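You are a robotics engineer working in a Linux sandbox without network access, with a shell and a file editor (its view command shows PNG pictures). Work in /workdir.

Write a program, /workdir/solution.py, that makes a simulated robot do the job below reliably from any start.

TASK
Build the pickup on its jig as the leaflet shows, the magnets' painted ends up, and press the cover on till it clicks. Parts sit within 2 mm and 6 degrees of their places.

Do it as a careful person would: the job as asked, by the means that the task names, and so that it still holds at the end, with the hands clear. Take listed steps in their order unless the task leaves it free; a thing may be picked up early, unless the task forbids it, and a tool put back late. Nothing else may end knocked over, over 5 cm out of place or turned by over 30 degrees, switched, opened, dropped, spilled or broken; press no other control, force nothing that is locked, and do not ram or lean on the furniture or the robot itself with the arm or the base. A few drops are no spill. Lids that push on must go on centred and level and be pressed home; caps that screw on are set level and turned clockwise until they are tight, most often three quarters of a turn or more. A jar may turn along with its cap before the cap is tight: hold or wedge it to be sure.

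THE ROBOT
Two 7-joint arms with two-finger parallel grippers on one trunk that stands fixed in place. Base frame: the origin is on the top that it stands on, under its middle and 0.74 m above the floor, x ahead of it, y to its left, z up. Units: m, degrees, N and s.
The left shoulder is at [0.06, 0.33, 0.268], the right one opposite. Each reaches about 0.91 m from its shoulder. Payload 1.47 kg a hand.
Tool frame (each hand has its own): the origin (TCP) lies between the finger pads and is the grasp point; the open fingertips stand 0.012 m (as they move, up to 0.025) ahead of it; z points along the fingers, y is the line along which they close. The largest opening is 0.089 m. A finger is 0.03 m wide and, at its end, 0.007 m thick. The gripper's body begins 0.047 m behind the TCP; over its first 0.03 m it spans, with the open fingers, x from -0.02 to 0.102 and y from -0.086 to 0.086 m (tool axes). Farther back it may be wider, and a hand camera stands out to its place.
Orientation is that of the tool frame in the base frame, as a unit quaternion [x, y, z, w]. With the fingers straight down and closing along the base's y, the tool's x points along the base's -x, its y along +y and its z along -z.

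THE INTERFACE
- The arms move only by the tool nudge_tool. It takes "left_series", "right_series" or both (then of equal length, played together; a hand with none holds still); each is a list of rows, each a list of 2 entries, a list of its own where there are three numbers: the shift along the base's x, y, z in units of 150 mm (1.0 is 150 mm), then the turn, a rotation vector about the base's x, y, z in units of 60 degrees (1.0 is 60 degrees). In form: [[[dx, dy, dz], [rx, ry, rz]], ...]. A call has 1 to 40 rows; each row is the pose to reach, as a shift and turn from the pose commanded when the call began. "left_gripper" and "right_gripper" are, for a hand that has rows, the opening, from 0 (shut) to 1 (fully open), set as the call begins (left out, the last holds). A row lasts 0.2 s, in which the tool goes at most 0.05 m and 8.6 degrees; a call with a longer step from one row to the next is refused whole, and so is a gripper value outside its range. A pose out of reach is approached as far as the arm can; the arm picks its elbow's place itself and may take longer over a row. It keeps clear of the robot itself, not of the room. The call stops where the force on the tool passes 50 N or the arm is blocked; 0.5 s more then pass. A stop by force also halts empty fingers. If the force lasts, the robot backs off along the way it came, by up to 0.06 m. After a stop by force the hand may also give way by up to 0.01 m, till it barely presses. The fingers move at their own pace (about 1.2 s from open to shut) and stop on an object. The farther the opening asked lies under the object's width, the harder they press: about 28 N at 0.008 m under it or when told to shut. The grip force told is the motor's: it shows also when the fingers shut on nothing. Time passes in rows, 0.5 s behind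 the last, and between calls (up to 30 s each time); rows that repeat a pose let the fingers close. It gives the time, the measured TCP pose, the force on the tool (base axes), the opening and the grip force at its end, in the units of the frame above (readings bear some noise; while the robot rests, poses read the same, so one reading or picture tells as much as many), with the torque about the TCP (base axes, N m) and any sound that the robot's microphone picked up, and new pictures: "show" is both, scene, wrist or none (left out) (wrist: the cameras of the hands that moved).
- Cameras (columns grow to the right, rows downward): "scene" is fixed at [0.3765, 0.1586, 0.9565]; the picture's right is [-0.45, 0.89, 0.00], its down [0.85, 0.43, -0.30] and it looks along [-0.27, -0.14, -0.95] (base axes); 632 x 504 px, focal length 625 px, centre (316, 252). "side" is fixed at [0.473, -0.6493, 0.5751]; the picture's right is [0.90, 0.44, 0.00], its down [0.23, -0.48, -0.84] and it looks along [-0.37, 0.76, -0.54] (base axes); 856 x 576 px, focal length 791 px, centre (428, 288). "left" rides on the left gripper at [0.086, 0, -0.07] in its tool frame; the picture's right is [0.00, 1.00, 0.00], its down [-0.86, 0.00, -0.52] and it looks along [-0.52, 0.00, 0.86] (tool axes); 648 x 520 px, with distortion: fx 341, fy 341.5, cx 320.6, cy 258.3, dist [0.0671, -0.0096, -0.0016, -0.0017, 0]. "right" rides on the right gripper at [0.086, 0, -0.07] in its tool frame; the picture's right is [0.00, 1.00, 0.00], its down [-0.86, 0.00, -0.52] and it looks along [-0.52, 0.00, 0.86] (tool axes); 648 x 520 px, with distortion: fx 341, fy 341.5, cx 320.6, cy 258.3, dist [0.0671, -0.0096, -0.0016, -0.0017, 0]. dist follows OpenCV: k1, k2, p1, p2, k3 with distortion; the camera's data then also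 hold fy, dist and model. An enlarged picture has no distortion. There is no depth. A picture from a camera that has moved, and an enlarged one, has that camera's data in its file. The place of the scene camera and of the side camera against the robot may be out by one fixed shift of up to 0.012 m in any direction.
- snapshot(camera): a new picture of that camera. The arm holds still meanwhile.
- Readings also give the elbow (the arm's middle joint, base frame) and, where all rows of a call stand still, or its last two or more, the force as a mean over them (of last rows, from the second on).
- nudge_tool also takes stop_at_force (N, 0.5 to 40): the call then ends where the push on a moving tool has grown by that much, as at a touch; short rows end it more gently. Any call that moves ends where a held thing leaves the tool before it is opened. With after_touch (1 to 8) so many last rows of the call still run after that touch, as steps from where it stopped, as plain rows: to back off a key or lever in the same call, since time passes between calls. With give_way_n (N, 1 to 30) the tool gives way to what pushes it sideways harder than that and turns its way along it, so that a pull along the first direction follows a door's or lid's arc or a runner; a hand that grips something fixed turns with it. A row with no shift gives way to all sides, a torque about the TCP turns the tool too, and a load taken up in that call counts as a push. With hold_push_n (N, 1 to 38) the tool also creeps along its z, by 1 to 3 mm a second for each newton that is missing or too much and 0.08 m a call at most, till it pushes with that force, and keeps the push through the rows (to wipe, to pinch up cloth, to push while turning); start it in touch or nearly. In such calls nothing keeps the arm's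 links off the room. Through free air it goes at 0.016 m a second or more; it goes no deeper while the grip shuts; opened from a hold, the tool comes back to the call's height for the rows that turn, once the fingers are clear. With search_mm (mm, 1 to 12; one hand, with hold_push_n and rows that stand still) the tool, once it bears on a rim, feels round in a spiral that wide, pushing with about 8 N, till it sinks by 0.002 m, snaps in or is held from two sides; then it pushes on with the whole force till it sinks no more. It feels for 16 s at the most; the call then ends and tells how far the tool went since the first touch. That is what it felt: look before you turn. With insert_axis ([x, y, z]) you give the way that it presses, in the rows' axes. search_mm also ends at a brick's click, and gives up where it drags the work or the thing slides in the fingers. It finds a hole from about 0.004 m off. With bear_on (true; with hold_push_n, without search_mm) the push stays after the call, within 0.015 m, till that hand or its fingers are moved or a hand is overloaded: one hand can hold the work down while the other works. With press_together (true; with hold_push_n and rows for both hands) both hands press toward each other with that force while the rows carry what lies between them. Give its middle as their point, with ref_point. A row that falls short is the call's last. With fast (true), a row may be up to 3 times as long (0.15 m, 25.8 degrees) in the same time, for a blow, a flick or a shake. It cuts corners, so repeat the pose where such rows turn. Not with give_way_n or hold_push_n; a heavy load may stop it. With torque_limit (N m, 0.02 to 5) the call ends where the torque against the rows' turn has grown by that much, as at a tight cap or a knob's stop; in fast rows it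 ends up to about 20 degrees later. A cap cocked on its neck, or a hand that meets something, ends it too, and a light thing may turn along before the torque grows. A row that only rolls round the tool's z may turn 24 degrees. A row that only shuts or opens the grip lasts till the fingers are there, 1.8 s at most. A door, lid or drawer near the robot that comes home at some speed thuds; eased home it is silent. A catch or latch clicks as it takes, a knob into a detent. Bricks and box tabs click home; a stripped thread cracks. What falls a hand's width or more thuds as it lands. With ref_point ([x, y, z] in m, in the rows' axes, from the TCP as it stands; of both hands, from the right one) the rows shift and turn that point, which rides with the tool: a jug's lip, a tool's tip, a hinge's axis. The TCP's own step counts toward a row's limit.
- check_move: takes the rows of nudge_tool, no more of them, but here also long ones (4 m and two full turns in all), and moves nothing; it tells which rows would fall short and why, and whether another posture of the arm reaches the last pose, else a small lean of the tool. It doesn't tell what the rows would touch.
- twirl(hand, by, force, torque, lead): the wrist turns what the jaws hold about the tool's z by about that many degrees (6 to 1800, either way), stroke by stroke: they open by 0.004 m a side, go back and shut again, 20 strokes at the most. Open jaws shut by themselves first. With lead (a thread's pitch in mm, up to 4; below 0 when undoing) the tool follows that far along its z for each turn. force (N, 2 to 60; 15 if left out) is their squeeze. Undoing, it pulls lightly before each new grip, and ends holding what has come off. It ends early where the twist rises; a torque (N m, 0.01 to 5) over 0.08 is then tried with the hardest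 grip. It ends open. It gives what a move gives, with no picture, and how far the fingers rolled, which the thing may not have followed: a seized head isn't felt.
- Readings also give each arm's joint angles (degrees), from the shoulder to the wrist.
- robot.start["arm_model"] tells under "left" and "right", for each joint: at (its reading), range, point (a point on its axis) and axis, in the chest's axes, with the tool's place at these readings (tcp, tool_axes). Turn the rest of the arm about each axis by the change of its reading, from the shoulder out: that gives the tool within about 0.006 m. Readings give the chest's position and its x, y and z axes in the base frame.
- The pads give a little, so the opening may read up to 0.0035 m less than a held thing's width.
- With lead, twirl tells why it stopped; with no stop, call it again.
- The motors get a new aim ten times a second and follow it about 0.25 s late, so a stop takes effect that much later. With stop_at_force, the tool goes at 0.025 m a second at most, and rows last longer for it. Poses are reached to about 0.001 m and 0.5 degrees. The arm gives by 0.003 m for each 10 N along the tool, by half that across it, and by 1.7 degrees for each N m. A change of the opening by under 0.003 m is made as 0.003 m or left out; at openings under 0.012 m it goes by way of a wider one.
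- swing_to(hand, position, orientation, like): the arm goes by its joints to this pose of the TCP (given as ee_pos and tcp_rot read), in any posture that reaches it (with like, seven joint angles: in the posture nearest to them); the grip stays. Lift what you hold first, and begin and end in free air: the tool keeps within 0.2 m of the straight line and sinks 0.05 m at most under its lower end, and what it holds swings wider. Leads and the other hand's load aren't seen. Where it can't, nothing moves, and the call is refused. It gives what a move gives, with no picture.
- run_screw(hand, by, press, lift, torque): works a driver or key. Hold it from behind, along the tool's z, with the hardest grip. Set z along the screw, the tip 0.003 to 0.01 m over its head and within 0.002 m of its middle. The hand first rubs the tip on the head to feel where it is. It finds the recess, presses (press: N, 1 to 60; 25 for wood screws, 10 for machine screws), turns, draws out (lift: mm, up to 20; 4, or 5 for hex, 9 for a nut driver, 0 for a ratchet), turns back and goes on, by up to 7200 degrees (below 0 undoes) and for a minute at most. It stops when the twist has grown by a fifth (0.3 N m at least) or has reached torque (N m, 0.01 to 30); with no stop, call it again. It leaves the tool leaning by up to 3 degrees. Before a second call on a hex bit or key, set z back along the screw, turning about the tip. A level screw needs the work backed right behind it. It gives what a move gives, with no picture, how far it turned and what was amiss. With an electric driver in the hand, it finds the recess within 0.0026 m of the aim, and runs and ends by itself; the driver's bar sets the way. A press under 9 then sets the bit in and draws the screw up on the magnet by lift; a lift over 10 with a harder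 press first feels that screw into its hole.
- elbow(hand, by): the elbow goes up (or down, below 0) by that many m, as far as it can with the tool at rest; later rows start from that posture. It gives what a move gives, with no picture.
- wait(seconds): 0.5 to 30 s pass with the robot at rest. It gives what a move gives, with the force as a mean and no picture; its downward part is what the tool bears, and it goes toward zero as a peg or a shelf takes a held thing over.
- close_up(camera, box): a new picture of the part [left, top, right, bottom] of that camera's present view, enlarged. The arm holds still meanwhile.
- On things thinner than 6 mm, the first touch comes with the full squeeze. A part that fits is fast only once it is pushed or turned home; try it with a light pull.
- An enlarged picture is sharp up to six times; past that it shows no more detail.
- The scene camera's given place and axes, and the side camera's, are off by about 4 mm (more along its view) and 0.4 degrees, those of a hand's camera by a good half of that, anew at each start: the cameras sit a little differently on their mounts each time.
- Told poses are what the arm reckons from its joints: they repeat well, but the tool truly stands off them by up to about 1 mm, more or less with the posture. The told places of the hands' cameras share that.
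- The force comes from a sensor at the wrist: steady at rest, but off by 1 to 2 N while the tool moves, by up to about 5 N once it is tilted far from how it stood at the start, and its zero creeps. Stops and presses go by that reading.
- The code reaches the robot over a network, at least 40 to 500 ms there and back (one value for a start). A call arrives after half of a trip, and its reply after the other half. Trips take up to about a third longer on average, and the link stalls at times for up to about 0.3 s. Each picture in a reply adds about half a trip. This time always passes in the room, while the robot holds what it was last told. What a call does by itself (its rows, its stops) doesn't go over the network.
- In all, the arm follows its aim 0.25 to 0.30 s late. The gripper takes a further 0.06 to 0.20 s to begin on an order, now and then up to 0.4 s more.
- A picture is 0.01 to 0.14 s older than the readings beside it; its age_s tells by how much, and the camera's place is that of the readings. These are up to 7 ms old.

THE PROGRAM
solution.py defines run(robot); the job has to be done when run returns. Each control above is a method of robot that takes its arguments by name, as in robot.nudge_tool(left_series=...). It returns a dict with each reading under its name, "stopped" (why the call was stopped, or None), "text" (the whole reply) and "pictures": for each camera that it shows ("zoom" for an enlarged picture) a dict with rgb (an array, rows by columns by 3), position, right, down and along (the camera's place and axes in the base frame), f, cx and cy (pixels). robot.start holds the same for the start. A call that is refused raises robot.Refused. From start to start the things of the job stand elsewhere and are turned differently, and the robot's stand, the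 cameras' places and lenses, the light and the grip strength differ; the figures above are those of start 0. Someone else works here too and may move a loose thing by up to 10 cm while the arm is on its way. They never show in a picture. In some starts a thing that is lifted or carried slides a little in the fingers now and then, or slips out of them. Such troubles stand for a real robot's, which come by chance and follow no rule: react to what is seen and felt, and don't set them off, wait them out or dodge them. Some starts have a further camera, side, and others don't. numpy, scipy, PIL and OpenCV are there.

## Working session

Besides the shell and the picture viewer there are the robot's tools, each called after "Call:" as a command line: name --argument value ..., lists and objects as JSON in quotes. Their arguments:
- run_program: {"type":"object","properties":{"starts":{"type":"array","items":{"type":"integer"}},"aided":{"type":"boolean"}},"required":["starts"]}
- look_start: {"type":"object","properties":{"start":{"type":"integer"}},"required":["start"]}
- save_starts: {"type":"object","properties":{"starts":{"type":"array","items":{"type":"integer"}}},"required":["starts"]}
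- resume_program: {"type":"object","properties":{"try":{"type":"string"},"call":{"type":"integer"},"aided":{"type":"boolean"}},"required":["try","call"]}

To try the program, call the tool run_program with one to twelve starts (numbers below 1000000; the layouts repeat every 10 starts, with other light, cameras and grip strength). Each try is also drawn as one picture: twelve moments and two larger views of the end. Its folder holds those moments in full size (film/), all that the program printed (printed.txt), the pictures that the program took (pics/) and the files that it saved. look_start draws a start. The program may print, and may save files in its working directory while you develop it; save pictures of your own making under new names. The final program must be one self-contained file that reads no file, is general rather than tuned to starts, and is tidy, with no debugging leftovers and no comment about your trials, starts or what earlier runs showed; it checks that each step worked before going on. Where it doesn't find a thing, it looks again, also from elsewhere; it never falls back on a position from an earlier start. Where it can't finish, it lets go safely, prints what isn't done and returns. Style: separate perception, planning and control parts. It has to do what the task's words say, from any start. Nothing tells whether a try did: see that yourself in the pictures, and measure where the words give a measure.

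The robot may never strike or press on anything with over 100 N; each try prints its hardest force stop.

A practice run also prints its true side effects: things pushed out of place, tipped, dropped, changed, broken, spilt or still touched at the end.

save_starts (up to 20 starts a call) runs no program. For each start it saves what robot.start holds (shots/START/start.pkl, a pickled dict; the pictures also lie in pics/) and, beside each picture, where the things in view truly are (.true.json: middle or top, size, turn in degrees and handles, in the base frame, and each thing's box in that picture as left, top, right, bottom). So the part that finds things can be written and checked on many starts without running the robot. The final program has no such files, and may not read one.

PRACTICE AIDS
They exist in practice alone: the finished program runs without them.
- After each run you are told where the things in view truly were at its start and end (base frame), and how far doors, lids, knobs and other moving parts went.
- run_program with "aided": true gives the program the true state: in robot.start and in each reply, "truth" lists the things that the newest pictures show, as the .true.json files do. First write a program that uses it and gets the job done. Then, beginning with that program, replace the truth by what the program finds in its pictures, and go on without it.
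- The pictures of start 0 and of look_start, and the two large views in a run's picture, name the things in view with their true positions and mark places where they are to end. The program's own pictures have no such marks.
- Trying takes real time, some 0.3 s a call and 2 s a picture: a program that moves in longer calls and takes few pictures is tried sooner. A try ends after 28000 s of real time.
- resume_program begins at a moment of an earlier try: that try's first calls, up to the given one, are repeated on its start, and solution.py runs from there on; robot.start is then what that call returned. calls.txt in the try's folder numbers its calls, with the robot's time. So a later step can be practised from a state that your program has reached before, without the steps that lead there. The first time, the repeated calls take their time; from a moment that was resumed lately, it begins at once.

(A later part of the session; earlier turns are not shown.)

```bash
cd /workdir && cat src/b_models.py
```

```text
# ======================================================================================
# Models: what the things look like and how they can be held
# ======================================================================================

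# Directions in log-colour space in which a thing differs from what lies round it.
ANY, BRIGHT, DARK = np.zeros(3), unit([1, 1, 1]), unit([-1, -1, -1])
BLUE, RED, WOOD = unit([-1, 0, 1]), unit([1, -1, 0]), unit([1, 0, -1])


def edge_samples(points, tangents, left_faces, right_faces, tone):
    """Rows of (point, tangent, normals of the two faces that meet there, tone).

    A sample shows where just one of its faces looks at the camera.
    """
    return np.stack(np.broadcast_arrays(points, tangents, left_faces, right_faces, tone), 1)


def rim(outline, z, tone, spacing, kind="top"):
    """Samples round an outline: the skyline of a 'top', the near side of a 'foot', or 'all' of it."""
    sides = np.roll(outline, -1, 0) - outline
    lengths = np.linalg.norm(sides, axis=1)
    ends, count = np.cumsum(lengths), int(lengths.sum() / spacing)
    way = (np.arange(count) + 0.5) * ends[-1] / count
    i = np.searchsorted(ends, way)
    points = outline[i] + sides[i] * (1 - (ends[i] - way) / lengths[i])[:, None]
    tangents = np.c_[unit(sides[i]), np.zeros(count)]
    wall = np.cross(tangents, UP)
    faces = {"top": (UP, wall), "foot": (wall, -UP), "all": (UP, -UP)}[kind]
    return edge_samples(np.c_[points, np.full(count, z)], tangents, *faces, tone)


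def flanks(outline, heights, tone):
    """Samples on the upright edges of a prism."""
    walls = np.c_[wall_normals(outline), np.zeros(len(outline))]
    return np.vstack([edge_samples(np.c_[outline, np.full(len(outline), z)], UP, np.roll(walls, 1, 0), walls, tone)
                      for z in heights])


def hole(radius, x, z, tone, spacing=1.2, kind="top"):
    return rim(circle(radius, x, corners=32)[::-1], z, tone, spacing, kind)


def moved_edges(edges, T):
    moved = edges.copy()
    moved[:, :4] = edges[:, :4] @ T[:3, :3].T
    moved[:, 0] += T[:3, 3]
    return moved


def tip_reach(opening):
    """How far the fingertips stand ahead of the TCP."""
    return np.sqrt(55.0 ** 2 - (opening / 2 - 9) ** 2) - 30


@dataclass(eq=False)
class Grasp:
    tool: np.ndarray  # the tool's pose in the thing's frame
    cost: float


def grasp(point, width, facing=0.0, lean=0.0, offset=0.0, inset=0.0, cost=0.0):
    """The grasp that brings a point of the thing to a spot of the pads, offset from their middle, inset from their end."""
    R = fingers_down(facing, lean)
    return Grasp(rigid(point - R @ [offset, 0, tip_reach(width) - inset], R), cost)


def leaning_cost(lean):
    return 0.8 * lean if lean > 0 else -0.4 * lean


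def bar_grasps(width, y, levels):
    """Grasps across a long part, with the fingertips at one of the levels."""
    return [grasp(np.array([0, y, level]), width, facing, lean, 9 * np.sign(lean), cost=8 * rank + 1.5 * leaning_cost(lean))
            for rank, level in enumerate(levels) for facing in (0, 180) for lean in (0, -12, 12, -24, 24)]


def pin_grasps(width, top):
    """Grasps on the top of a standing pin."""
    grasps = [grasp(UP * (top - 7), width, offset=offset, cost=cost)
              for offset, cost in ((0, 0), (-8, 5), (8, 5), (-11, 14), (11, 14))]
    return grasps + [grasp(UP * (top - 6.5), width, lean=lean, offset=10 * np.sign(lean), cost=5 + leaning_cost(lean))
                     for lean in (-15, 15, -27, 27, -40)]


@dataclass(eq=False)
class Shape:
    """A kind of thing. Its frame has x along its length, z up and its origin in its foot."""
    name: str
    tone: np.ndarray
    level: float  # the height of its plainest edges
    solids: list
    edges: np.ndarray
    turns: tuple = (0,)  # turns about z that leave it looking the same
    width: float = 0.0  # between the fingers
    grasps: list = field(default_factory=list)

    @property
    def height(self):
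        return max(solid.high for solid in self.solids)


@dataclass(eq=False)
class Thing:
    shape: Shape
    pose: np.ndarray
    support: float = 1.0  # the share of its edges that the pictures bore out

    @property
    def solids(self):
        return [solid.placed(self.pose) for solid in self.shape.solids]

    @property
    def middle(self):
        return carried(self.pose, UP * self.shape.height / 2)

    @property
    def tilt(self):
        return angle_between(self.pose[:3, 2], UP)


PIN_X, PIN_TOP, POLE_X = 39.1, 38.0, (np.arange(6) - 2.5) * 10.45
PEDESTAL_TOP, PLATE_THICKNESS, BOBBIN_HEIGHT, COVER_SEAT = 27.4, 1.6, 15.0, 31.3
FLANGE = np.array([[20, -19], [44, -5], [44, 5], [36, 11], [-36, 11], [-44, 5], [-44, -5], [-20, -19]], float)


def jig_shape():
    base, pedestal = rectangle(130, 80), rectangle(88, 16.5, y=-1.5)
    solids = [Solid(base, 0, 18.5), Solid(pedestal, 18.5, PEDESTAL_TOP)]
    edges = [rim(base, 18.5, BLUE, 4), rim(base, 0, BLUE, 4, "foot"), rim(pedestal, PEDESTAL_TOP, ANY, 5)]
    for s in (-1, 1):
        post, pin = circle(2, 17 * s, 14.5), circle(1.5, PIN_X * s)
        solids += [Solid(post, 18.5, 31.3), Solid(pin, PEDESTAL_TOP, PIN_TOP - 2)]
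        edges += [rim(circle(1.55, 17 * s, 14.5), 31.3, WOOD, 0.6), flanks(post, np.linspace(21, 30, 8), WOOD),
                  flanks(pin, np.linspace(31, 35, 4), ANY)]
    return Shape("jig", BLUE, 18.5, solids, np.vstack(edges))


def plate_shape():
    top = PLATE_THICKNESS
    edges = [rim(FLANGE, top, RED, 1.5), rim(FLANGE, 0, RED, 1.5, "foot")]
    edges += [hole(1.9, PIN_X * s, top, RED, 0.8) for s in (-1, 1)]
    return Shape("base plate", RED, top, [Solid(FLANGE, 0, top)], np.vstack(edges), width=30.0,
                 grasps=bar_grasps(30.0, -4, [-1.5]))


def bobbin_shape():
    top = rounded(67, 16, 7.99)
    edges = [rim(FLANGE, 2, DARK, 1.5), rim(FLANGE, 0, DARK, 1.5, "foot"), rim(top, BOBBIN_HEIGHT, DARK, 2.5)]
    edges += [hole(3.3, x, BOBBIN_HEIGHT, BRIGHT, kind="all") for x in POLE_X]
    edges += [hole(1.9, PIN_X * s, 2, ANY, 0.8) for s in (-1, 1)]
    return Shape("bobbin", DARK, 4.0, [Solid(FLANGE, 0, 2), Solid(top, 2, BOBBIN_HEIGHT)], np.vstack(edges), width=16.0,
                 grasps=bar_grasps(16.0, 0, [7, 10]))


def cover_shape():
    body = rounded(71.5, 20, 8)
    ears = np.array([[42.5, -4], [44, -2.5], [44, 2.5], [42.5, 4], [35, 5], [-35, 5], [-42.5, 4], [-44, 2.5],
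                     [-44, -2.5], [-42.5, -4], [-35, -5], [35, -5]], float)
    edges = [rim(body, 13.3, BRIGHT, 2), rim(body, 0, BRIGHT, 2.5, "foot"), rim(ears, 1.5, BRIGHT, 1.2)]
    edges += [hole(3.45, x, 14, BRIGHT, 0.8) for x in POLE_X] + [hole(1.9, PIN_X * s, 1.5, BRIGHT, 0.8) for s in (-1, 1)]
    return Shape("cover", BRIGHT, 14.0, [Solid(body, 0, 14), Solid(ears, 0, 1.5)], np.vstack(edges), (0, 180), 19.7,
                 bar_grasps(19.7, 0, [6, 9.7]))


def magnet_shape(name, tone, length):
    body, cap = circle(3.1, corners=32), circle(3.15, corners=32)
    edges = [rim(circle(2.6, corners=32), length, tone, 0.6), rim(cap, length - 2.8, tone, 0.6, "foot"),
             flanks(cap, np.linspace(length - 2.5, length - 0.8, 5), tone),
             flanks(body, np.arange(1, length - 3.5, 1.0), ANY), rim(body, 0.2, ANY, 0.9, "foot")]
    return Shape(name, tone, length - 1.4, [Solid(circle(3.1, corners=12), 0, length)], np.vstack(edges),
                 tuple(range(0, 360, 15)), 6.3, pin_grasps(6.3, length))


def slab_shape(name, length, width, height, holes=()):
    outline = rounded(length, width, 4)
    edges = [rim(outline, height - 0.5, WOOD, 3), rim(outline, 0, WOOD, 3, "foot")]
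    edges += [hole(3.6, x, height, BRIGHT, 2) for x in holes]
    return Shape(name, WOOD, 0.7 * height, [Solid(outline, 0, height)], np.vstack(edges), (0, 180))


JIG, PLATE, BOBBIN, COVER = jig_shape(), plate_shape(), bobbin_shape(), cover_shape()
RED_MAGNET, BLUE_MAGNET = magnet_shape("red magnet", RED, 22.0), magnet_shape("blue magnet", BLUE, 19.0)
MAGNETS = (RED_MAGNET, BLUE_MAGNET)
RACK, BOARD = slab_shape("rack", 160, 50, 17, (np.arange(6) - 2.5) * 24), slab_shape("board", 120, 190, 9)


def leaflet_shape():
    """The leaflet leans back, towards +y, from its foot line."""
    back = rigid(R=spin("x", 54))
    face = rectangle(420, 328, y=164)
    stand = Solid(np.array([[0, 0], [200, 0], [193, 265]], float), -212, 212, rigid(R=spin("z", 90) @ spin("x", 90)))
    edges = moved_edges(rim(face, 0, BRIGHT, 5, "all"), back)
    return Shape("leaflet", BRIGHT, 2.0, [stand], edges[edges[:, 0, 2] < 120])


LEAFLET = leaflet_shape()


def finger_shape(opening):
    """The two fingers in the tool frame, with the lines that bound them as the hand's camera sees them."""
    w, tip = opening / 2, tip_reach(opening)
    lines = [((16, 7, -14), (16, 7, -4)), ((14.8, 6.4, -1.2), (14.8, 2.7, -1.2)), ((11, 0, -2.3), (-11, 0, -2.3)),
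             ((-13.8, 0, -6), (-13.8, 0, -30)), ((8.5, 13.8, -28), (8.5, 13.8, -13)), ((7, 13.1, -10.8), (7, 9.5, -10.8))]
    solids, edges = [], []
    for s in (-1, 1):
        solids += [Solid(rectangle(31, 7, y=s * (w + 3.5)), tip - 46, tip),
                   Solid(rectangle(17, 7, y=s * (w + 10.5)), tip - 46, tip - 9),
                   Solid(rectangle(40, 40, y=s * (w + 24)), tip - 90, tip - 36)]
        for line in lines:
            start, end = ((np.array(line) + [0, w, tip]) * [1, s, 1])[::-s]
            edges.append(edge_samples(np.linspace(start, end, 12), unit(end - start), UP, -UP, DARK))
    return Shape("fingers", DARK, tip, solids, np.vstack(edges))
```

```bash
cd /workdir && cat src/c_see.py
```

```text
# ======================================================================================
# Perception: pictures, and finding a shape in them
# ======================================================================================

def camera_pose(picture):
    axes = np.column_stack([picture["right"], picture["down"], picture["along"]])
    return rigid(1000 * np.array(picture["position"]), Rotation.from_matrix(axes).as_matrix())


class View:
    """An undistorted picture, the pose of its camera and the solids that block its sight."""

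    def __init__(self, picture, pose, blinds=()):
        self.pose, self.eye, self.blinds = pose, pose[:3, 3], list(blinds)
        self.focal, self.centre = picture["f"], np.array([picture["cx"], picture["cy"]]) - 0.5
        self.image = cv2.GaussianBlur(np.log(picture["rgb"].astype(np.float32) + 12), (0, 0), 0.8)
        self.size = np.array(self.image.shape[1::-1])

    def project(self, points):
        p = (points - self.eye) @ self.pose[:3, :3]
        return self.centre + self.focal * p[..., :2] / np.maximum(p[..., 2:], 1.0)

    def scale(self, point):
        """Pixels to a millimetre at a point."""
        return self.focal / max((point - self.eye) @ self.pose[:3, 2], 1.0)

    def at_height(self, points, z):
        """Where the lines of sight through the points reach a height."""
        rays = points - self.eye
        return self.eye + rays * (z - self.eye[2]) / rays[..., 2:]

    def footprint(self, z):
        """Where the picture's corners fall on a level plane, or a far point for those that don't."""
        rays = unit(np.c_[rectangle(*self.size, *(self.size / 2 - self.centre)), np.full(4, self.focal)]) @ self.pose[:3, :3].T
        return self.eye + rays * (z - self.eye[2]) / np.minimum(rays[:, 2:], -0.2)

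    def aim(self, z):
        return self.at_height(carried(self.pose, np.r_[self.size / 2 - self.centre, self.focal]), z)

    def colours(self, pixels, blur=0.0):
        image = cv2.GaussianBlur(self.image, (0, 0), blur) if blur > 0.5 else self.image
        return cv2.remap(image, pixels.astype(np.float32), None, cv2.INTER_LINEAR, borderMode=cv2.BORDER_REPLICATE)

    def frames(self, points):
        pixels = self.project(points)
        return np.all((pixels > 3) & (pixels < self.size - 4), -1)

    def shows(self, points, solids=()):
        seen = self.frames(points)
        for solid in self.blinds:
            seen &= ~solid.hides(points, self.eye, 0.2)
        for solid in solids:
            seen &= ~solid.hides(points, self.eye)
        return seen


def facing_edges(edges, eye, solids=()):
    """The edge samples that show from a point, with tangents that have the thing on their left."""
    left, right = ((edges[:, k] * (eye - edges[:, 0])).sum(1) > 0 for k in (2, 3))
    edges = edges.copy()
    edges[right, 1] *= -1
    edges = edges[left != right]
    for solid in solids:
        edges = edges[~solid.hides(edges[:, 0], eye)]
    return edges


def find_edges(view, edges, reach):
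    """Looks across each edge sample, so many pixels either way, for the likeliest step in colour.

    Gives the pixels found, the directions searched and the strength of each step.
    """
    pixels = view.project(edges[:, 0])
    along = unit(view.project(edges[:, 0] + 0.1 * edges[:, 1]) - pixels)
    inward = along[:, ::-1] * [1, -1]
    steps = np.arange(-np.ceil(reach) - 2, np.ceil(reach) + 2.5)
    lines = pixels[:, None] + steps[:, None] * inward[:, None]
    profile = np.mean([view.colours(lines + k * along[:, None]) for k in (-1.5, 0, 1.5)], 0)
    change = profile[:, 2:] - profile[:, :-2]
    plain, toned = np.linalg.norm(change, axis=2), np.einsum("nsc,nc->ns", change, edges[:, 4])
    strength = np.where(edges[:, 4].any(1)[:, None], np.maximum(toned + 0.3 * plain, 0.3 * plain), plain)
    before, peak, after = strength[:, :-2], strength[:, 1:-1], strength[:, 2:]
    merit = np.sqrt(peak) * ((peak >= before) & (peak >= after)) * np.exp(-0.7 * (steps[2:-2] / reach) ** 2)
    best = np.arange(len(edges)), merit.argmax(1)
    fraction = 0.5 * (before - after)[best] / np.minimum((before - 2 * peak + after)[best], -1e-6)
    offsets = steps[2:-2][best[1]] + np.clip(fraction, -0.5, 0.5)
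    return pixels + offsets[:, None] * inward, inward, np.where(merit[best] > 0, peak[best], 0)


def fit(thing, views, spread, reach=2.0, others=()):
    """The thing, moved so that its edges lie on those in the views.

    spread: how far it may be from where it is believed to be, along and about its own axes.
    """
    change, support = np.zeros(6), 0.0
    for stage in (reach, 0.6 * reach, 0.3 * reach + 0.2, 0.5, 0.4):
        now = Thing(thing.shape, thing.pose @ twist(change))
        edges, matches, expected = moved_edges(thing.shape.edges, now.pose), [], 0
        for view in views:
            shown = facing_edges(edges, view.eye, now.solids)
            expected += len(shown)
            shown = shown[view.shows(shown[:, 0], others)]
            if len(shown):
                scale = view.scale(now.middle)
                pixels, inward, strength = find_edges(view, shown, max(2.0, stage * scale))
                matches.append((view, carried(inverse(now.pose), shown[:, 0]), pixels, inward, strength, min(scale, 4.0)))
        if not matches:
            return Thing(thing.shape, thing.pose, 0.0)

        def misses(c):
            T = thing.pose @ twist(c)
            return np.concatenate([((v.project(carried(T, p)) - u) * n).sum(1) / s for v, p, u, n, _, s in matches])

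        trust = np.clip(np.concatenate([m[4] for m in matches]) / 0.04 - 0.5, 0, 1)
        for _ in range(3):
            miss = misses(change)
            slopes = np.column_stack([(misses(change + 0.01 * e) - miss) / 0.01 for e in np.eye(6)])
            weights = trust / (1 + (miss / (0.4 * stage)) ** 2) * min(1, 80 / len(miss)) / 0.15 ** 2
            prior = np.diag(np.asarray(spread, float) ** -2.0)
            change -= np.linalg.solve(slopes.T * weights @ slopes + prior, slopes.T * weights @ miss + prior @ change)
        support = (trust * (np.abs(misses(change)) < 0.35)).sum() / max(len(trust), 0.35 * expected)
    return Thing(thing.shape, thing.pose @ twist(change), float(support))


class Plan:
    """What some views show of a level plane, as a picture in the base frame's x and y."""

    def __init__(self, views, z, cell, around=None, radius=600.0):
        around = np.mean([view.aim(z) for view in views], 0) if around is None else around
        corners = np.vstack([view.footprint(z) for view in views])[:, :2]
        self.low = np.maximum(corners.min(0) - 60, around[:2] - radius)
        high = np.maximum(np.minimum(corners.max(0) + 60, around[:2] + radius), self.low + 4 * cell)
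        x, y = np.meshgrid(*[np.arange(a, b, cell) for a, b in zip(self.low, high)])
        self.cell, self.points = cell, np.dstack([x, y, np.full(x.shape, float(z))])
        self.image, self.seen = np.zeros(self.points.shape, np.float32), np.zeros(x.shape, bool)
        for view in views:
            inside = view.frames(self.points) & ~self.seen
            blur = 0.35 * cell * view.scale(view.aim(z))
            self.image[inside] = view.colours(view.project(self.points), blur)[inside]
            self.seen |= inside

    def slopes(self, tone):
        """The directions in which a tone rises, each as long as the rise is plain, up to one."""
        level = self.image @ tone.astype(np.float32)
        rise = np.dstack([cv2.Sobel(level, -1, 1, 0), cv2.Sobel(level, -1, 0, 1)]) / 4
        rise *= cv2.erode(self.seen.astype(np.uint8), np.ones((3, 3)))[..., None]
        return rise / np.sqrt((rise ** 2).sum(2, keepdims=True) + 0.08 ** 2)


def peaks(score, apart, count):
    """Indices of the highest values that lie some cells apart, best first."""
    tops = np.argwhere(score >= cv2.dilate(score, np.ones((2 * int(apart) + 1,) * 2)))
    return [tuple(top) for top in tops[np.argsort(-score[tuple(tops.T)])[:count]]]


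def guesses(shape, plan, yaws, count):
    """The level poses at which a shape's plainest edges best match a plan view."""
    edges = shape.edges[np.abs(shape.edges[:, 0, 2] - shape.level) < 2.5]
    half = int(np.linalg.norm(edges[:, 0, :2], axis=1).max() / plan.cell) + 2
    slopes = cv2.copyMakeBorder(plan.slopes(shape.tone), half, half, half, half, cv2.BORDER_CONSTANT)
    slopes = cv2.GaussianBlur(slopes, (0, 0), 0.7)
    scores = []
    for yaw in yaws:
        turned = moved_edges(edges, flat(0, 0, 0, yaw))
        columns, rows = np.round(turned[:, 0, :2] / plan.cell).astype(int).T + half
        template = np.zeros((2 * half + 1, 2 * half + 1, 2), np.float32)
        np.add.at(template, (rows, columns), np.cross(UP, turned[:, 1])[:, :2] / len(edges))
        scores.append(cv2.matchTemplate(slopes, template, cv2.TM_CCORR))
    best, which = np.max(scores, 0), np.argmax(scores, 0)
    return [flat(*(plan.points[top] - UP * shape.level), yaws[which[top]]) for top in peaks(best, 5 / plan.cell, count)]
```

```bash
cd /workdir && cat src/d_arm.py src/e_plan.py
```

```text
# ======================================================================================
# Planning: the robot's shape and reach
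# ======================================================================================

def beads(start, end, radius, spacing=28.0):
    """Spheres (x, y, z, radius) strung from one point to another."""
    count = int(np.ceil(np.linalg.norm(np.subtract(end, start)) / spacing)) + 1
    return np.c_[np.linspace(start, end, count), np.full(count, float(radius))]


def hand_spheres(opening):
    """The gripper without its fingertips, with the camera, in the tool frame."""
    w = opening / 2
    parts = [beads((0, 0, -150), (0, 0, -120), 40), beads((40, 0, -112), (88, 0, -82), 11, 15),
             beads((99, -4, -78), (99, 4, -78), 21), beads((-42, -13, -107), (-42, 13, -107), 17),
             beads((-42, -13, -92), (-42, 13, -92), 17)]
    for s in (-1, 1):
        parts += [beads((0, 20 * s, -110), (0, 26 * s, -72), 31),
                  beads((0, 48 * s, -66), (0, (w + 24) * s, tip_reach(opening) - 58), 17, 18),
                  beads((0, (w + 9) * s, tip_reach(opening) - 42), (0, (w + 4) * s, tip_reach(opening) - 28), 12, 14)]
    return np.vstack(parts)


class Arm:
    """Kinematics of one arm. Postures are arrays of seven joint angles, singly or in stacks."""

    UPPER = np.array([52.5, 0.0, 293.0])
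    FORE = np.array([-77.5, 0.0, 342.5])
    WRIST_TO_TCP = np.array([-76.0, 0.0, 246.8])
    FLIP = np.diag([-1.0, -1.0, 1.0])
    LINKS = ((0, (0, 0, -240), (0, 0, -20), 46), (1, (0, -5, 0), (0, 30, 0), 51),
             (2, (0, 62, 0), (0, 62, 107), 47), (2, (0, 40, 122), (0, 0, 132), 46), (2, (0, 0, 160), (0, 0, 200), 45),
             (3, (15, 0, 230), (52, 0, 293), 46), (4, (0, -55, 0), (-62, -50, 89), 43),
             (4, (-77, -25, 115), (-77, 0, 190), 42), (5, (0, 20, -125), (0, 55, -75), 40),
             (5, (0, 55, -50), (0, 55, 0), 38), (6, (0, 0, 0), (-76, 0, 0), 42), (6, (-76, 0, 25), (-76, 0, 80), 41))

    def __init__(self, start, hand):
        model = start["arm_model"][hand]
        chest = np.array(start["chest axes"]).T
        self.shoulder = 1000 * (chest @ model["point"][0] + start["chest position"])
        self.side = float(np.sign(model["axis"][0][2]))
        self.signs = np.array([self.side, 1.0] * 3 + [self.side])
        self.limits = np.array(model["range"])
        strings = [(link, beads(a, b, r) * [1, self.side, 1, 1]) for link, a, b, r in self.LINKS]
        self.link_of = np.concatenate([np.full(len(s), link) for link, s in strings])
        self.link_spheres = np.vstack([s for _, s in strings])

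    def frames(self, postures):
        """Rotations and origins of the foot, the six links and the tool."""
        q = np.atleast_2d(postures) * self.signs
        R = [np.tile(np.eye(3), (len(q), 1, 1))]
        for i, axis in enumerate("zyzyzyz"):
            R.append(R[-1] @ spin(axis, q[:, i]))
        R[7] = R[7] @ self.FLIP
        shoulder = np.tile(self.shoulder, (len(q), 1))
        elbow = shoulder + R[3] @ self.UPPER
        wrist = elbow + R[4] @ self.FORE
        origins = [shoulder] * 4 + [elbow, wrist, wrist, wrist + R[6] @ self.WRIST_TO_TCP]
        return np.stack(R, 1), np.stack(origins, 1)

    def tool(self, posture):
        R, origins = self.frames(posture)
        return rigid(origins[0, 7], R[0, 7])

    def spheres(self, postures, opening):
        """Centres, radii and link numbers of the spheres that enclose the arm and the hand."""
        hand = hand_spheres(opening)
        local = np.vstack([self.link_spheres, hand])
        link = np.r_[self.link_of, np.full(len(hand), 7)]
        R, origins = self.frames(postures)
        return origins[:, link] + np.einsum("nsij,sj->nsi", R[:, link], local[:, :3]), local[:, 3], link

    def margin(self, postures):
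        """How far the nearest joint is from the end of its range."""
        return np.minimum(postures - self.limits[:, 0], self.limits[:, 1] - postures).min(-1)

    def postures(self, T, step=4.0):
        """All postures within range that reach a tool pose, for evenly spaced angles of the last joint."""
        q7 = np.arange(self.limits[6, 0] + 1, self.limits[6, 1], step)
        R6 = T[:3, :3] @ self.FLIP @ spin("z", -q7)
        reach = T[:3, 3] - R6 @ self.WRIST_TO_TCP - self.shoulder
        a, b = np.linalg.norm(self.UPPER), np.linalg.norm(self.FORE)
        cosine = ((reach ** 2).sum(1) - a * a - b * b) / (2 * a * b)
        q4 = angle_between(self.UPPER, self.FORE) + np.degrees(np.arccos(np.clip(cosine, -1, 1)))
        in_forearm = spin("y", -q4) @ self.UPPER + self.FORE
        pitch_axis = R6[:, :, 1]
        across = reach - (reach * pitch_axis).sum(1, keepdims=True) * pitch_axis
        share = in_forearm[:, 2] / np.maximum(np.linalg.norm(across, axis=1), 1e-9)
        ok = (np.abs(cosine) < 1) & (np.abs(share) < 1)
        found = []
        for wrist_way, shoulder_way in itertools.product((1, -1), repeat=2):
            rest = wrist_way * np.sqrt(np.maximum(1 - share ** 2, 0))
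            z = share[:, None] * unit(across) + rest[:, None] * np.cross(pitch_axis, unit(across))
            x = unit((reach - in_forearm[:, 2:] * z) * np.sign(in_forearm[:, :1]))
            R4 = np.stack([x, np.cross(z, x), z], 2)
            S, W, s = R4 @ spin("y", -q4), R4.transpose(0, 2, 1) @ R6, shoulder_way
            angles = np.degrees([np.arctan2(s * S[:, 1, 2], s * S[:, 0, 2]), s * np.arccos(np.clip(S[:, 2, 2], -1, 1)),
                                 np.arctan2(s * S[:, 2, 1], -s * S[:, 2, 0]), np.radians(q4),
                                 np.arctan2(-W[:, 0, 1], W[:, 1, 1]), np.arctan2(-W[:, 2, 0], W[:, 2, 2]),
                                 np.radians(q7)])
            found.append(angles.T[ok] * self.signs)
        found = np.vstack(found)
        return found[self.margin(found) > 0]

    def follow(self, posture, T):
        """The posture that the arm drifts into on a straight move to a tool pose, or None if it cannot."""
        q = np.array(posture, float)
        for _ in range(60):
            R, origins = (a[0] for a in self.frames(q))
            error = gap(rigid(origins[7], R[7]), T)
            size = max(np.linalg.norm(error[:3]) / 15, np.linalg.norm(error[3:]) / 6)
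            if size < 0.01:
                return q
            axes = np.array([R[i + 1][:, 1 if i % 2 else 2] for i in range(7)]) * self.signs[:, None]
            J = np.vstack([np.radians(np.cross(axes, origins[7] - origins[1:])).T, axes.T])
            q = q + J.T @ np.linalg.solve(J @ J.T + 1e-3 * np.eye(6), error / max(size, 1))
            if self.margin(q) < 0:
                return None
        return None


# ======================================================================================
# Planning: which hand takes a thing, how, and in which posture
# ======================================================================================

TRUNK = [Solid(circle(46), 0, 92), Solid(rectangle(186, 50, x=-22), 92, 112),
         Solid(circle(20), 0, 700, rigid((-15, 0, 110), spin("y", -14)))]
PARKED = np.array([150.0, 35, 120, 75, 0, 60, 0])


def other_hand(hand):
    return HANDS[1 - HANDS.index(hand)]


def finger_points(width, opening):
    """Points that fill the room that the fingertips take up as they close from an opening to a width."""
    across = np.linspace(width / 2, opening / 2 + 7, 4)
    blades = list(itertools.product(np.linspace(-15, 15, 11), across, (0, -6, -12, -19, -26)))
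    bosses = list(itertools.product((-8, -3, 3, 8), [opening / 2 + 13], (-8, -14, -20, -26)))
    points = np.array(blades + bosses) + [0, 0, tip_reach(width)]
    return np.vstack([points, points * [1, -1, 1]])


def shortfall(value, wanted):
    return np.maximum(wanted - value, 0)


@dataclass(eq=False)
class Stance:
    """A hand's pose at its work, the way that it comes from, and a posture for it."""
    hand: str
    tool: np.ndarray
    way_out: np.ndarray
    posture: np.ndarray
    cost: float

    def above(self, height):
        return shifted(self.tool, self.way_out * height / self.way_out[2])


class Planner:
    """Ranks poses and postures by their distance from the robot itself, its limits and the room."""

    def __init__(self, start):
        self.arms = {hand: Arm(start, hand) for hand in HANDS}
        self.idle = {hand: self.arms[other_hand(hand)].spheres(PARKED, 0.0)[:2] for hand in HANDS}

    def hand_cost(self, tool, width, opening, room):
        """The cost of a tool pose's nearness to things; infinite if the hand would touch one."""
        tips, spheres = carried(tool, finger_points(width, opening)), hand_spheres(opening)
        centres, radii = carried(tool, spheres[:, :3]), spheres[:, 3]
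        near = [solid for solid in room + TRUNK if solid.distance(tool[:3, 3]) < 200]
        finger_room = min([solid.distance(tips).min() for solid in near if solid.distance(tool[:3, 3]) < 70], default=99)
        hand_room = min([(solid.distance(centres) - radii).min() for solid in near] + [(centres[:, 2] - radii).min()])
        if tips[:, 2].min() < 0.2 or finger_room < 0.2 or hand_room < 0:
            return np.inf
        return 1.5 * shortfall(finger_room, 5) ** 2 + 2 * shortfall(hand_room, 15)

    def posture_costs(self, hand, postures, opening, room):
        arm = self.arms[hand]
        centres, radii, link = arm.spheres(postures, opening)
        i, j = np.nonzero(link[:, None] - link >= 3)
        own = (np.linalg.norm(centres[:, i] - centres[:, j], axis=2) - radii[i] - radii[j]).min(1)
        outer, links = link >= 3, (link >= 2) & (link < 7)
        idle_centres, idle_radii = self.idle[hand]
        apart = cdist(centres[:, outer].reshape(-1, 3), idle_centres[0]) - idle_radii
        other = (apart.min(1).reshape(len(postures), -1) - radii[outer]).min(1)
        trunk = np.min([(solid.distance(centres[:, outer]) - radii[outer]).min(1) for solid in TRUNK], 0)
        low = links & (centres[..., 2] - radii < 300).any(0)
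        clear = np.min([(solid.distance(centres[:, low]) - radii[low]).min(1) for solid in room]
                       + [(centres[:, low, 2] - radii[low]).min(1)], 0)
        robot, margin = np.min([own, other, trunk], 0), arm.margin(postures)
        straight, wrist = postures[:, 3], np.abs(postures[:, 5])
        costs = (0.06 * shortfall(robot, 50) ** 2 + 0.03 * shortfall(clear, 50) ** 2 + 0.1 * shortfall(margin, 25) ** 2
                 + 0.05 * shortfall(straight, 65) ** 2 + 0.05 * shortfall(wrist, 25) ** 2
                 + 0.04 * np.abs(postures[:, [2, 4]]).sum(1))
        return np.where((robot > 3) & (clear > 5) & (margin > 3) & (straight > 32), costs, np.inf)

    def stances(self, options, now, width, opening, room):
        """Yields (stance, tag) for options of (cost, hand, tool pose, way out, tag), cheapest first.

        now: the present posture of each arm; the way from there counts a little.
        """
        order = itertools.count()
        queue = [(option[0], next(order), "new", option[1:]) for option in options]
        heapq.heapify(queue)
        while queue:
            cost, _, stage, option = heapq.heappop(queue)
            if stage == "ready":
                yield option
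                continue
            hand, tool, way_out, tag = option
            if stage == "new":
                cost += self.hand_cost(tool, width, opening, room)
                if np.isfinite(cost):
                    heapq.heappush(queue, (cost, next(order), "clear", option))
                continue
            postures = self.arms[hand].postures(tool, 6.0)
            if not len(postures):
                continue
            costs = self.posture_costs(hand, postures, opening, room) + 0.015 * np.abs(postures - now[hand]).sum(1)
            for _ in range(3):
                best = costs.argmin()
                if np.isfinite(costs[best]):
                    stance = Stance(hand, tool, way_out, postures[best], cost + costs[best])
                    heapq.heappush(queue, (stance.cost, next(order), "ready", (stance, tag)))
                costs[np.abs(postures - postures[best]).max(1) < 40] = np.inf
```

```bash
cd /workdir && cat lib.py plantest.py tr.py; python3 tr.py 0
```

```text
import pickle,glob,sys,time
for _f in sorted(glob.glob('/workdir/src/*.py')):
    exec(compile(open(_f).read(),_f,'exec'))
np.set_printoptions(precision=2,suppress=True,linewidth=170)
def rgb(view): return np.clip(np.exp(view.image)-12,0,255).astype('u1')[...,::-1].copy()
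def draw(view,things,im=None,col=(0,255,0)):
    im=rgb(view) if im is None else im
    for t in things:
        e=facing_edges(moved_edges(t.shape.edges,t.pose),view.eye,t.solids); e=e[view.shows(e[:,0])]
        for x in view.project(e[:,0]): cv2.circle(im,(int(x[0]*16),int(x[1]*16)),14,col,-1,cv2.LINE_AA,4)
    return im
def sheet(ims,cols=3,scale=0.8,out='/workdir/pics/a.png'):
    ims=[cv2.resize(i,None,fx=scale,fy=scale,interpolation=cv2.INTER_AREA) for i in ims]
    h=max(i.shape[0] for i in ims); w=max(i.shape[1] for i in ims); ims=[np.pad(i,((0,h-i.shape[0]),(0,w-i.shape[1]),(0,0))) for i in ims]
    while len(ims)%cols: ims.append(ims[0]*0)
    cv2.imwrite(out,np.vstack([np.hstack(ims[i:i+cols]) for i in range(0,len(ims),cols)]))
CAM=rigid((85.5,0,-70.2),Rotation.from_matrix([[0,-0.8563,-0.5165],[1,0,0],[0,-0.5165,0.8563]]).as_matrix())
exec(open('/workdir/lib.py').read())
from tr import things
S=pickle.load(open('shots/4/start.pkl','rb')); P=Planner(S)
SH={'copper base plate':PLATE,'wound bobbin':BOBBIN,'pickup cover':COVER,'pickup jig':JIG,'magnet rack':RACK,'pickup parts board':BOARD,'red-tipped pole magnet':RED_MAGNET,'blue-tipped pole magnet':BLUE_MAGNET,'pickup leaflet':LEAFLET}
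def world(i):
    W=[]
    for t in things(i):
        if t['name'] not in SH: continue
        s=SH[t['name']]; c=np.array(t['centre'])*1e3; T=flat(c[0],c[1],max(0,t['foot_top_z'][0]*1e3),t['yaw'])
        if s is COVER: T[2,3]=c[2]-7
        if s in(PLATE,BOBBIN): T=T@rigid((0,4,0))
        if s is LEAFLET: T=T@rigid((0,-96,0))
        if s in MAGNETS and t['tilt']>45: T[2,3]=-10
        if not any(w.shape is s and np.linalg.norm(w.pose[:3,3]-T[:3,3])<3 for w in W): W.append(Thing(s,T))
    if not any(w.shape is JIG for w in W): W.append(Thing(JIG,flat(167,-70,0,-90)))
    if not any(w.shape is RACK for w in W): W.append(Thing(RACK,flat(177,[w for w in W if w.shape is JIG][0].pose[1,3]-210,0,-90)))
    return W
if __name__=='__main__':
  print(P.arms['right'].tool(PARKED)[:3],P.arms['right'].frames(PARKED)[1][0,4:6])
  now={h:np.array([60,0,0,140,0,50,0]) for h in HANDS}
  for i in range(10):
    W=world(i); print('==',i); jig=[w for w in W if w.shape is JIG][0]
    for t in W:
        if not t.shape.grasps or t.pose[2,3]<0: continue
        room=[s for w in W if w is not t for s in w.solids]; t0=time.time()
        opts=[(g.cost,h,t.pose@flat(0,0,0,a)@g.tool,UP,g) for g in t.shape.grasps for a in t.shape.turns for h in HANDS]
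        r=next(P.stances(opts,now,t.shape.width,t.shape.width+(7 if t.shape in MAGNETS else 10),room),None)
        if r is None: print(t.shape.name,t.pose[:3,3],'NONE'); continue
        s,g=r
        if s.cost>25: print(t.shape.name,t.pose[:3,3],s.hand,round(s.cost),'g',g.cost,'lean',round(angle_between(s.tool[:3,2],-UP)),'yaw',round(heading(s.tool[:3,0])),s.posture.round(),round(time.time()-t0,1))
    room=[s for w in W for s in w.solids if w is not jig]
    g=grasp(UP*15.5,6.3,lean=-90,offset=-11.5,inset=2.6)
    for h in HANDS:
        r=next(P.stances([(0,h,jig.pose@flat(15,0,40,a)@g.tool,UP,a) for a in range(0,360,15)],now,6.3,13,room),None)
        print('  level',h,r and (round(r[0].cost),r[1],r[0].posture.round()))
import json,sys,glob
def things(i,rep=True):
    T={}
    for j in ([i%10,i%10+10] if rep else [i]):
      for c in ['scene','side','left','right']:
        try: d=json.load(open(f'shots/{j}/pics/000_{c}.true.json'))
        except: continue
        for t in d['things']:
            T[(t['name'],tuple(t.get('centre',t.get('top',[]))))]=t
    return [T[k] for k in sorted(T)]
if __name__=='__main__':
  for i in map(int,sys.argv[1:]):
    print('==',i)
    for t in things(i): print('  ',*[v for k,v in t.items() if k not in('box',)])
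== 0
   blue-tipped pole magnet [0.075, 0.136, 0.01] [0.006, 0.006, 0.019] -132.0 0 [0.0, 0.019]
   blue-tipped pole magnet [0.093, 0.198, 0.01] [0.006, 0.006, 0.019] -110.0 0 [0.0, 0.019]
   blue-tipped pole magnet [0.123, 0.216, 0.02] [0.006, 0.006, 0.019] -90.0 0 [0.01, 0.029]
   blue-tipped pole magnet [0.219, -0.036, 0.01] [0.006, 0.006, 0.019] 3.0 0 [0.0, 0.019]
   copper base plate [0.188, -0.175, 0.018] [0.088, 0.03, 0.002] 92.0 0 [0.017, 0.019]
   magnet rack [0.123, 0.18, 0.009] [0.16, 0.05, 0.017] 90.0 0 [0.0, 0.017]
   pickup cover [0.023, -0.14, 0.013] [0.088, 0.02, 0.014] -77.0 25 [-0.002, 0.029]
   pickup jig [0.133, -0.03, 0.019] [0.13, 0.08, 0.038] 90.0 0 [0.0, 0.038]
   pickup parts board [0.125, -0.178, 0.009] [0.12, 0.19, 0.017] 92.0 0 [0.0, 0.017]
   red-tipped pole magnet [0.165, 0.171, 0.011] [0.006, 0.006, 0.022] 44.0 0 [0.0, 0.022]
   red-tipped pole magnet [0.166, 0.228, 0.011] [0.006, 0.006, 0.022] -4.0 0 [0.0, 0.022]
   wound bobbin [0.113, -0.235, 0.017] [0.088, 0.03, 0.015] 162.0 0 [0.009, 0.024]
```

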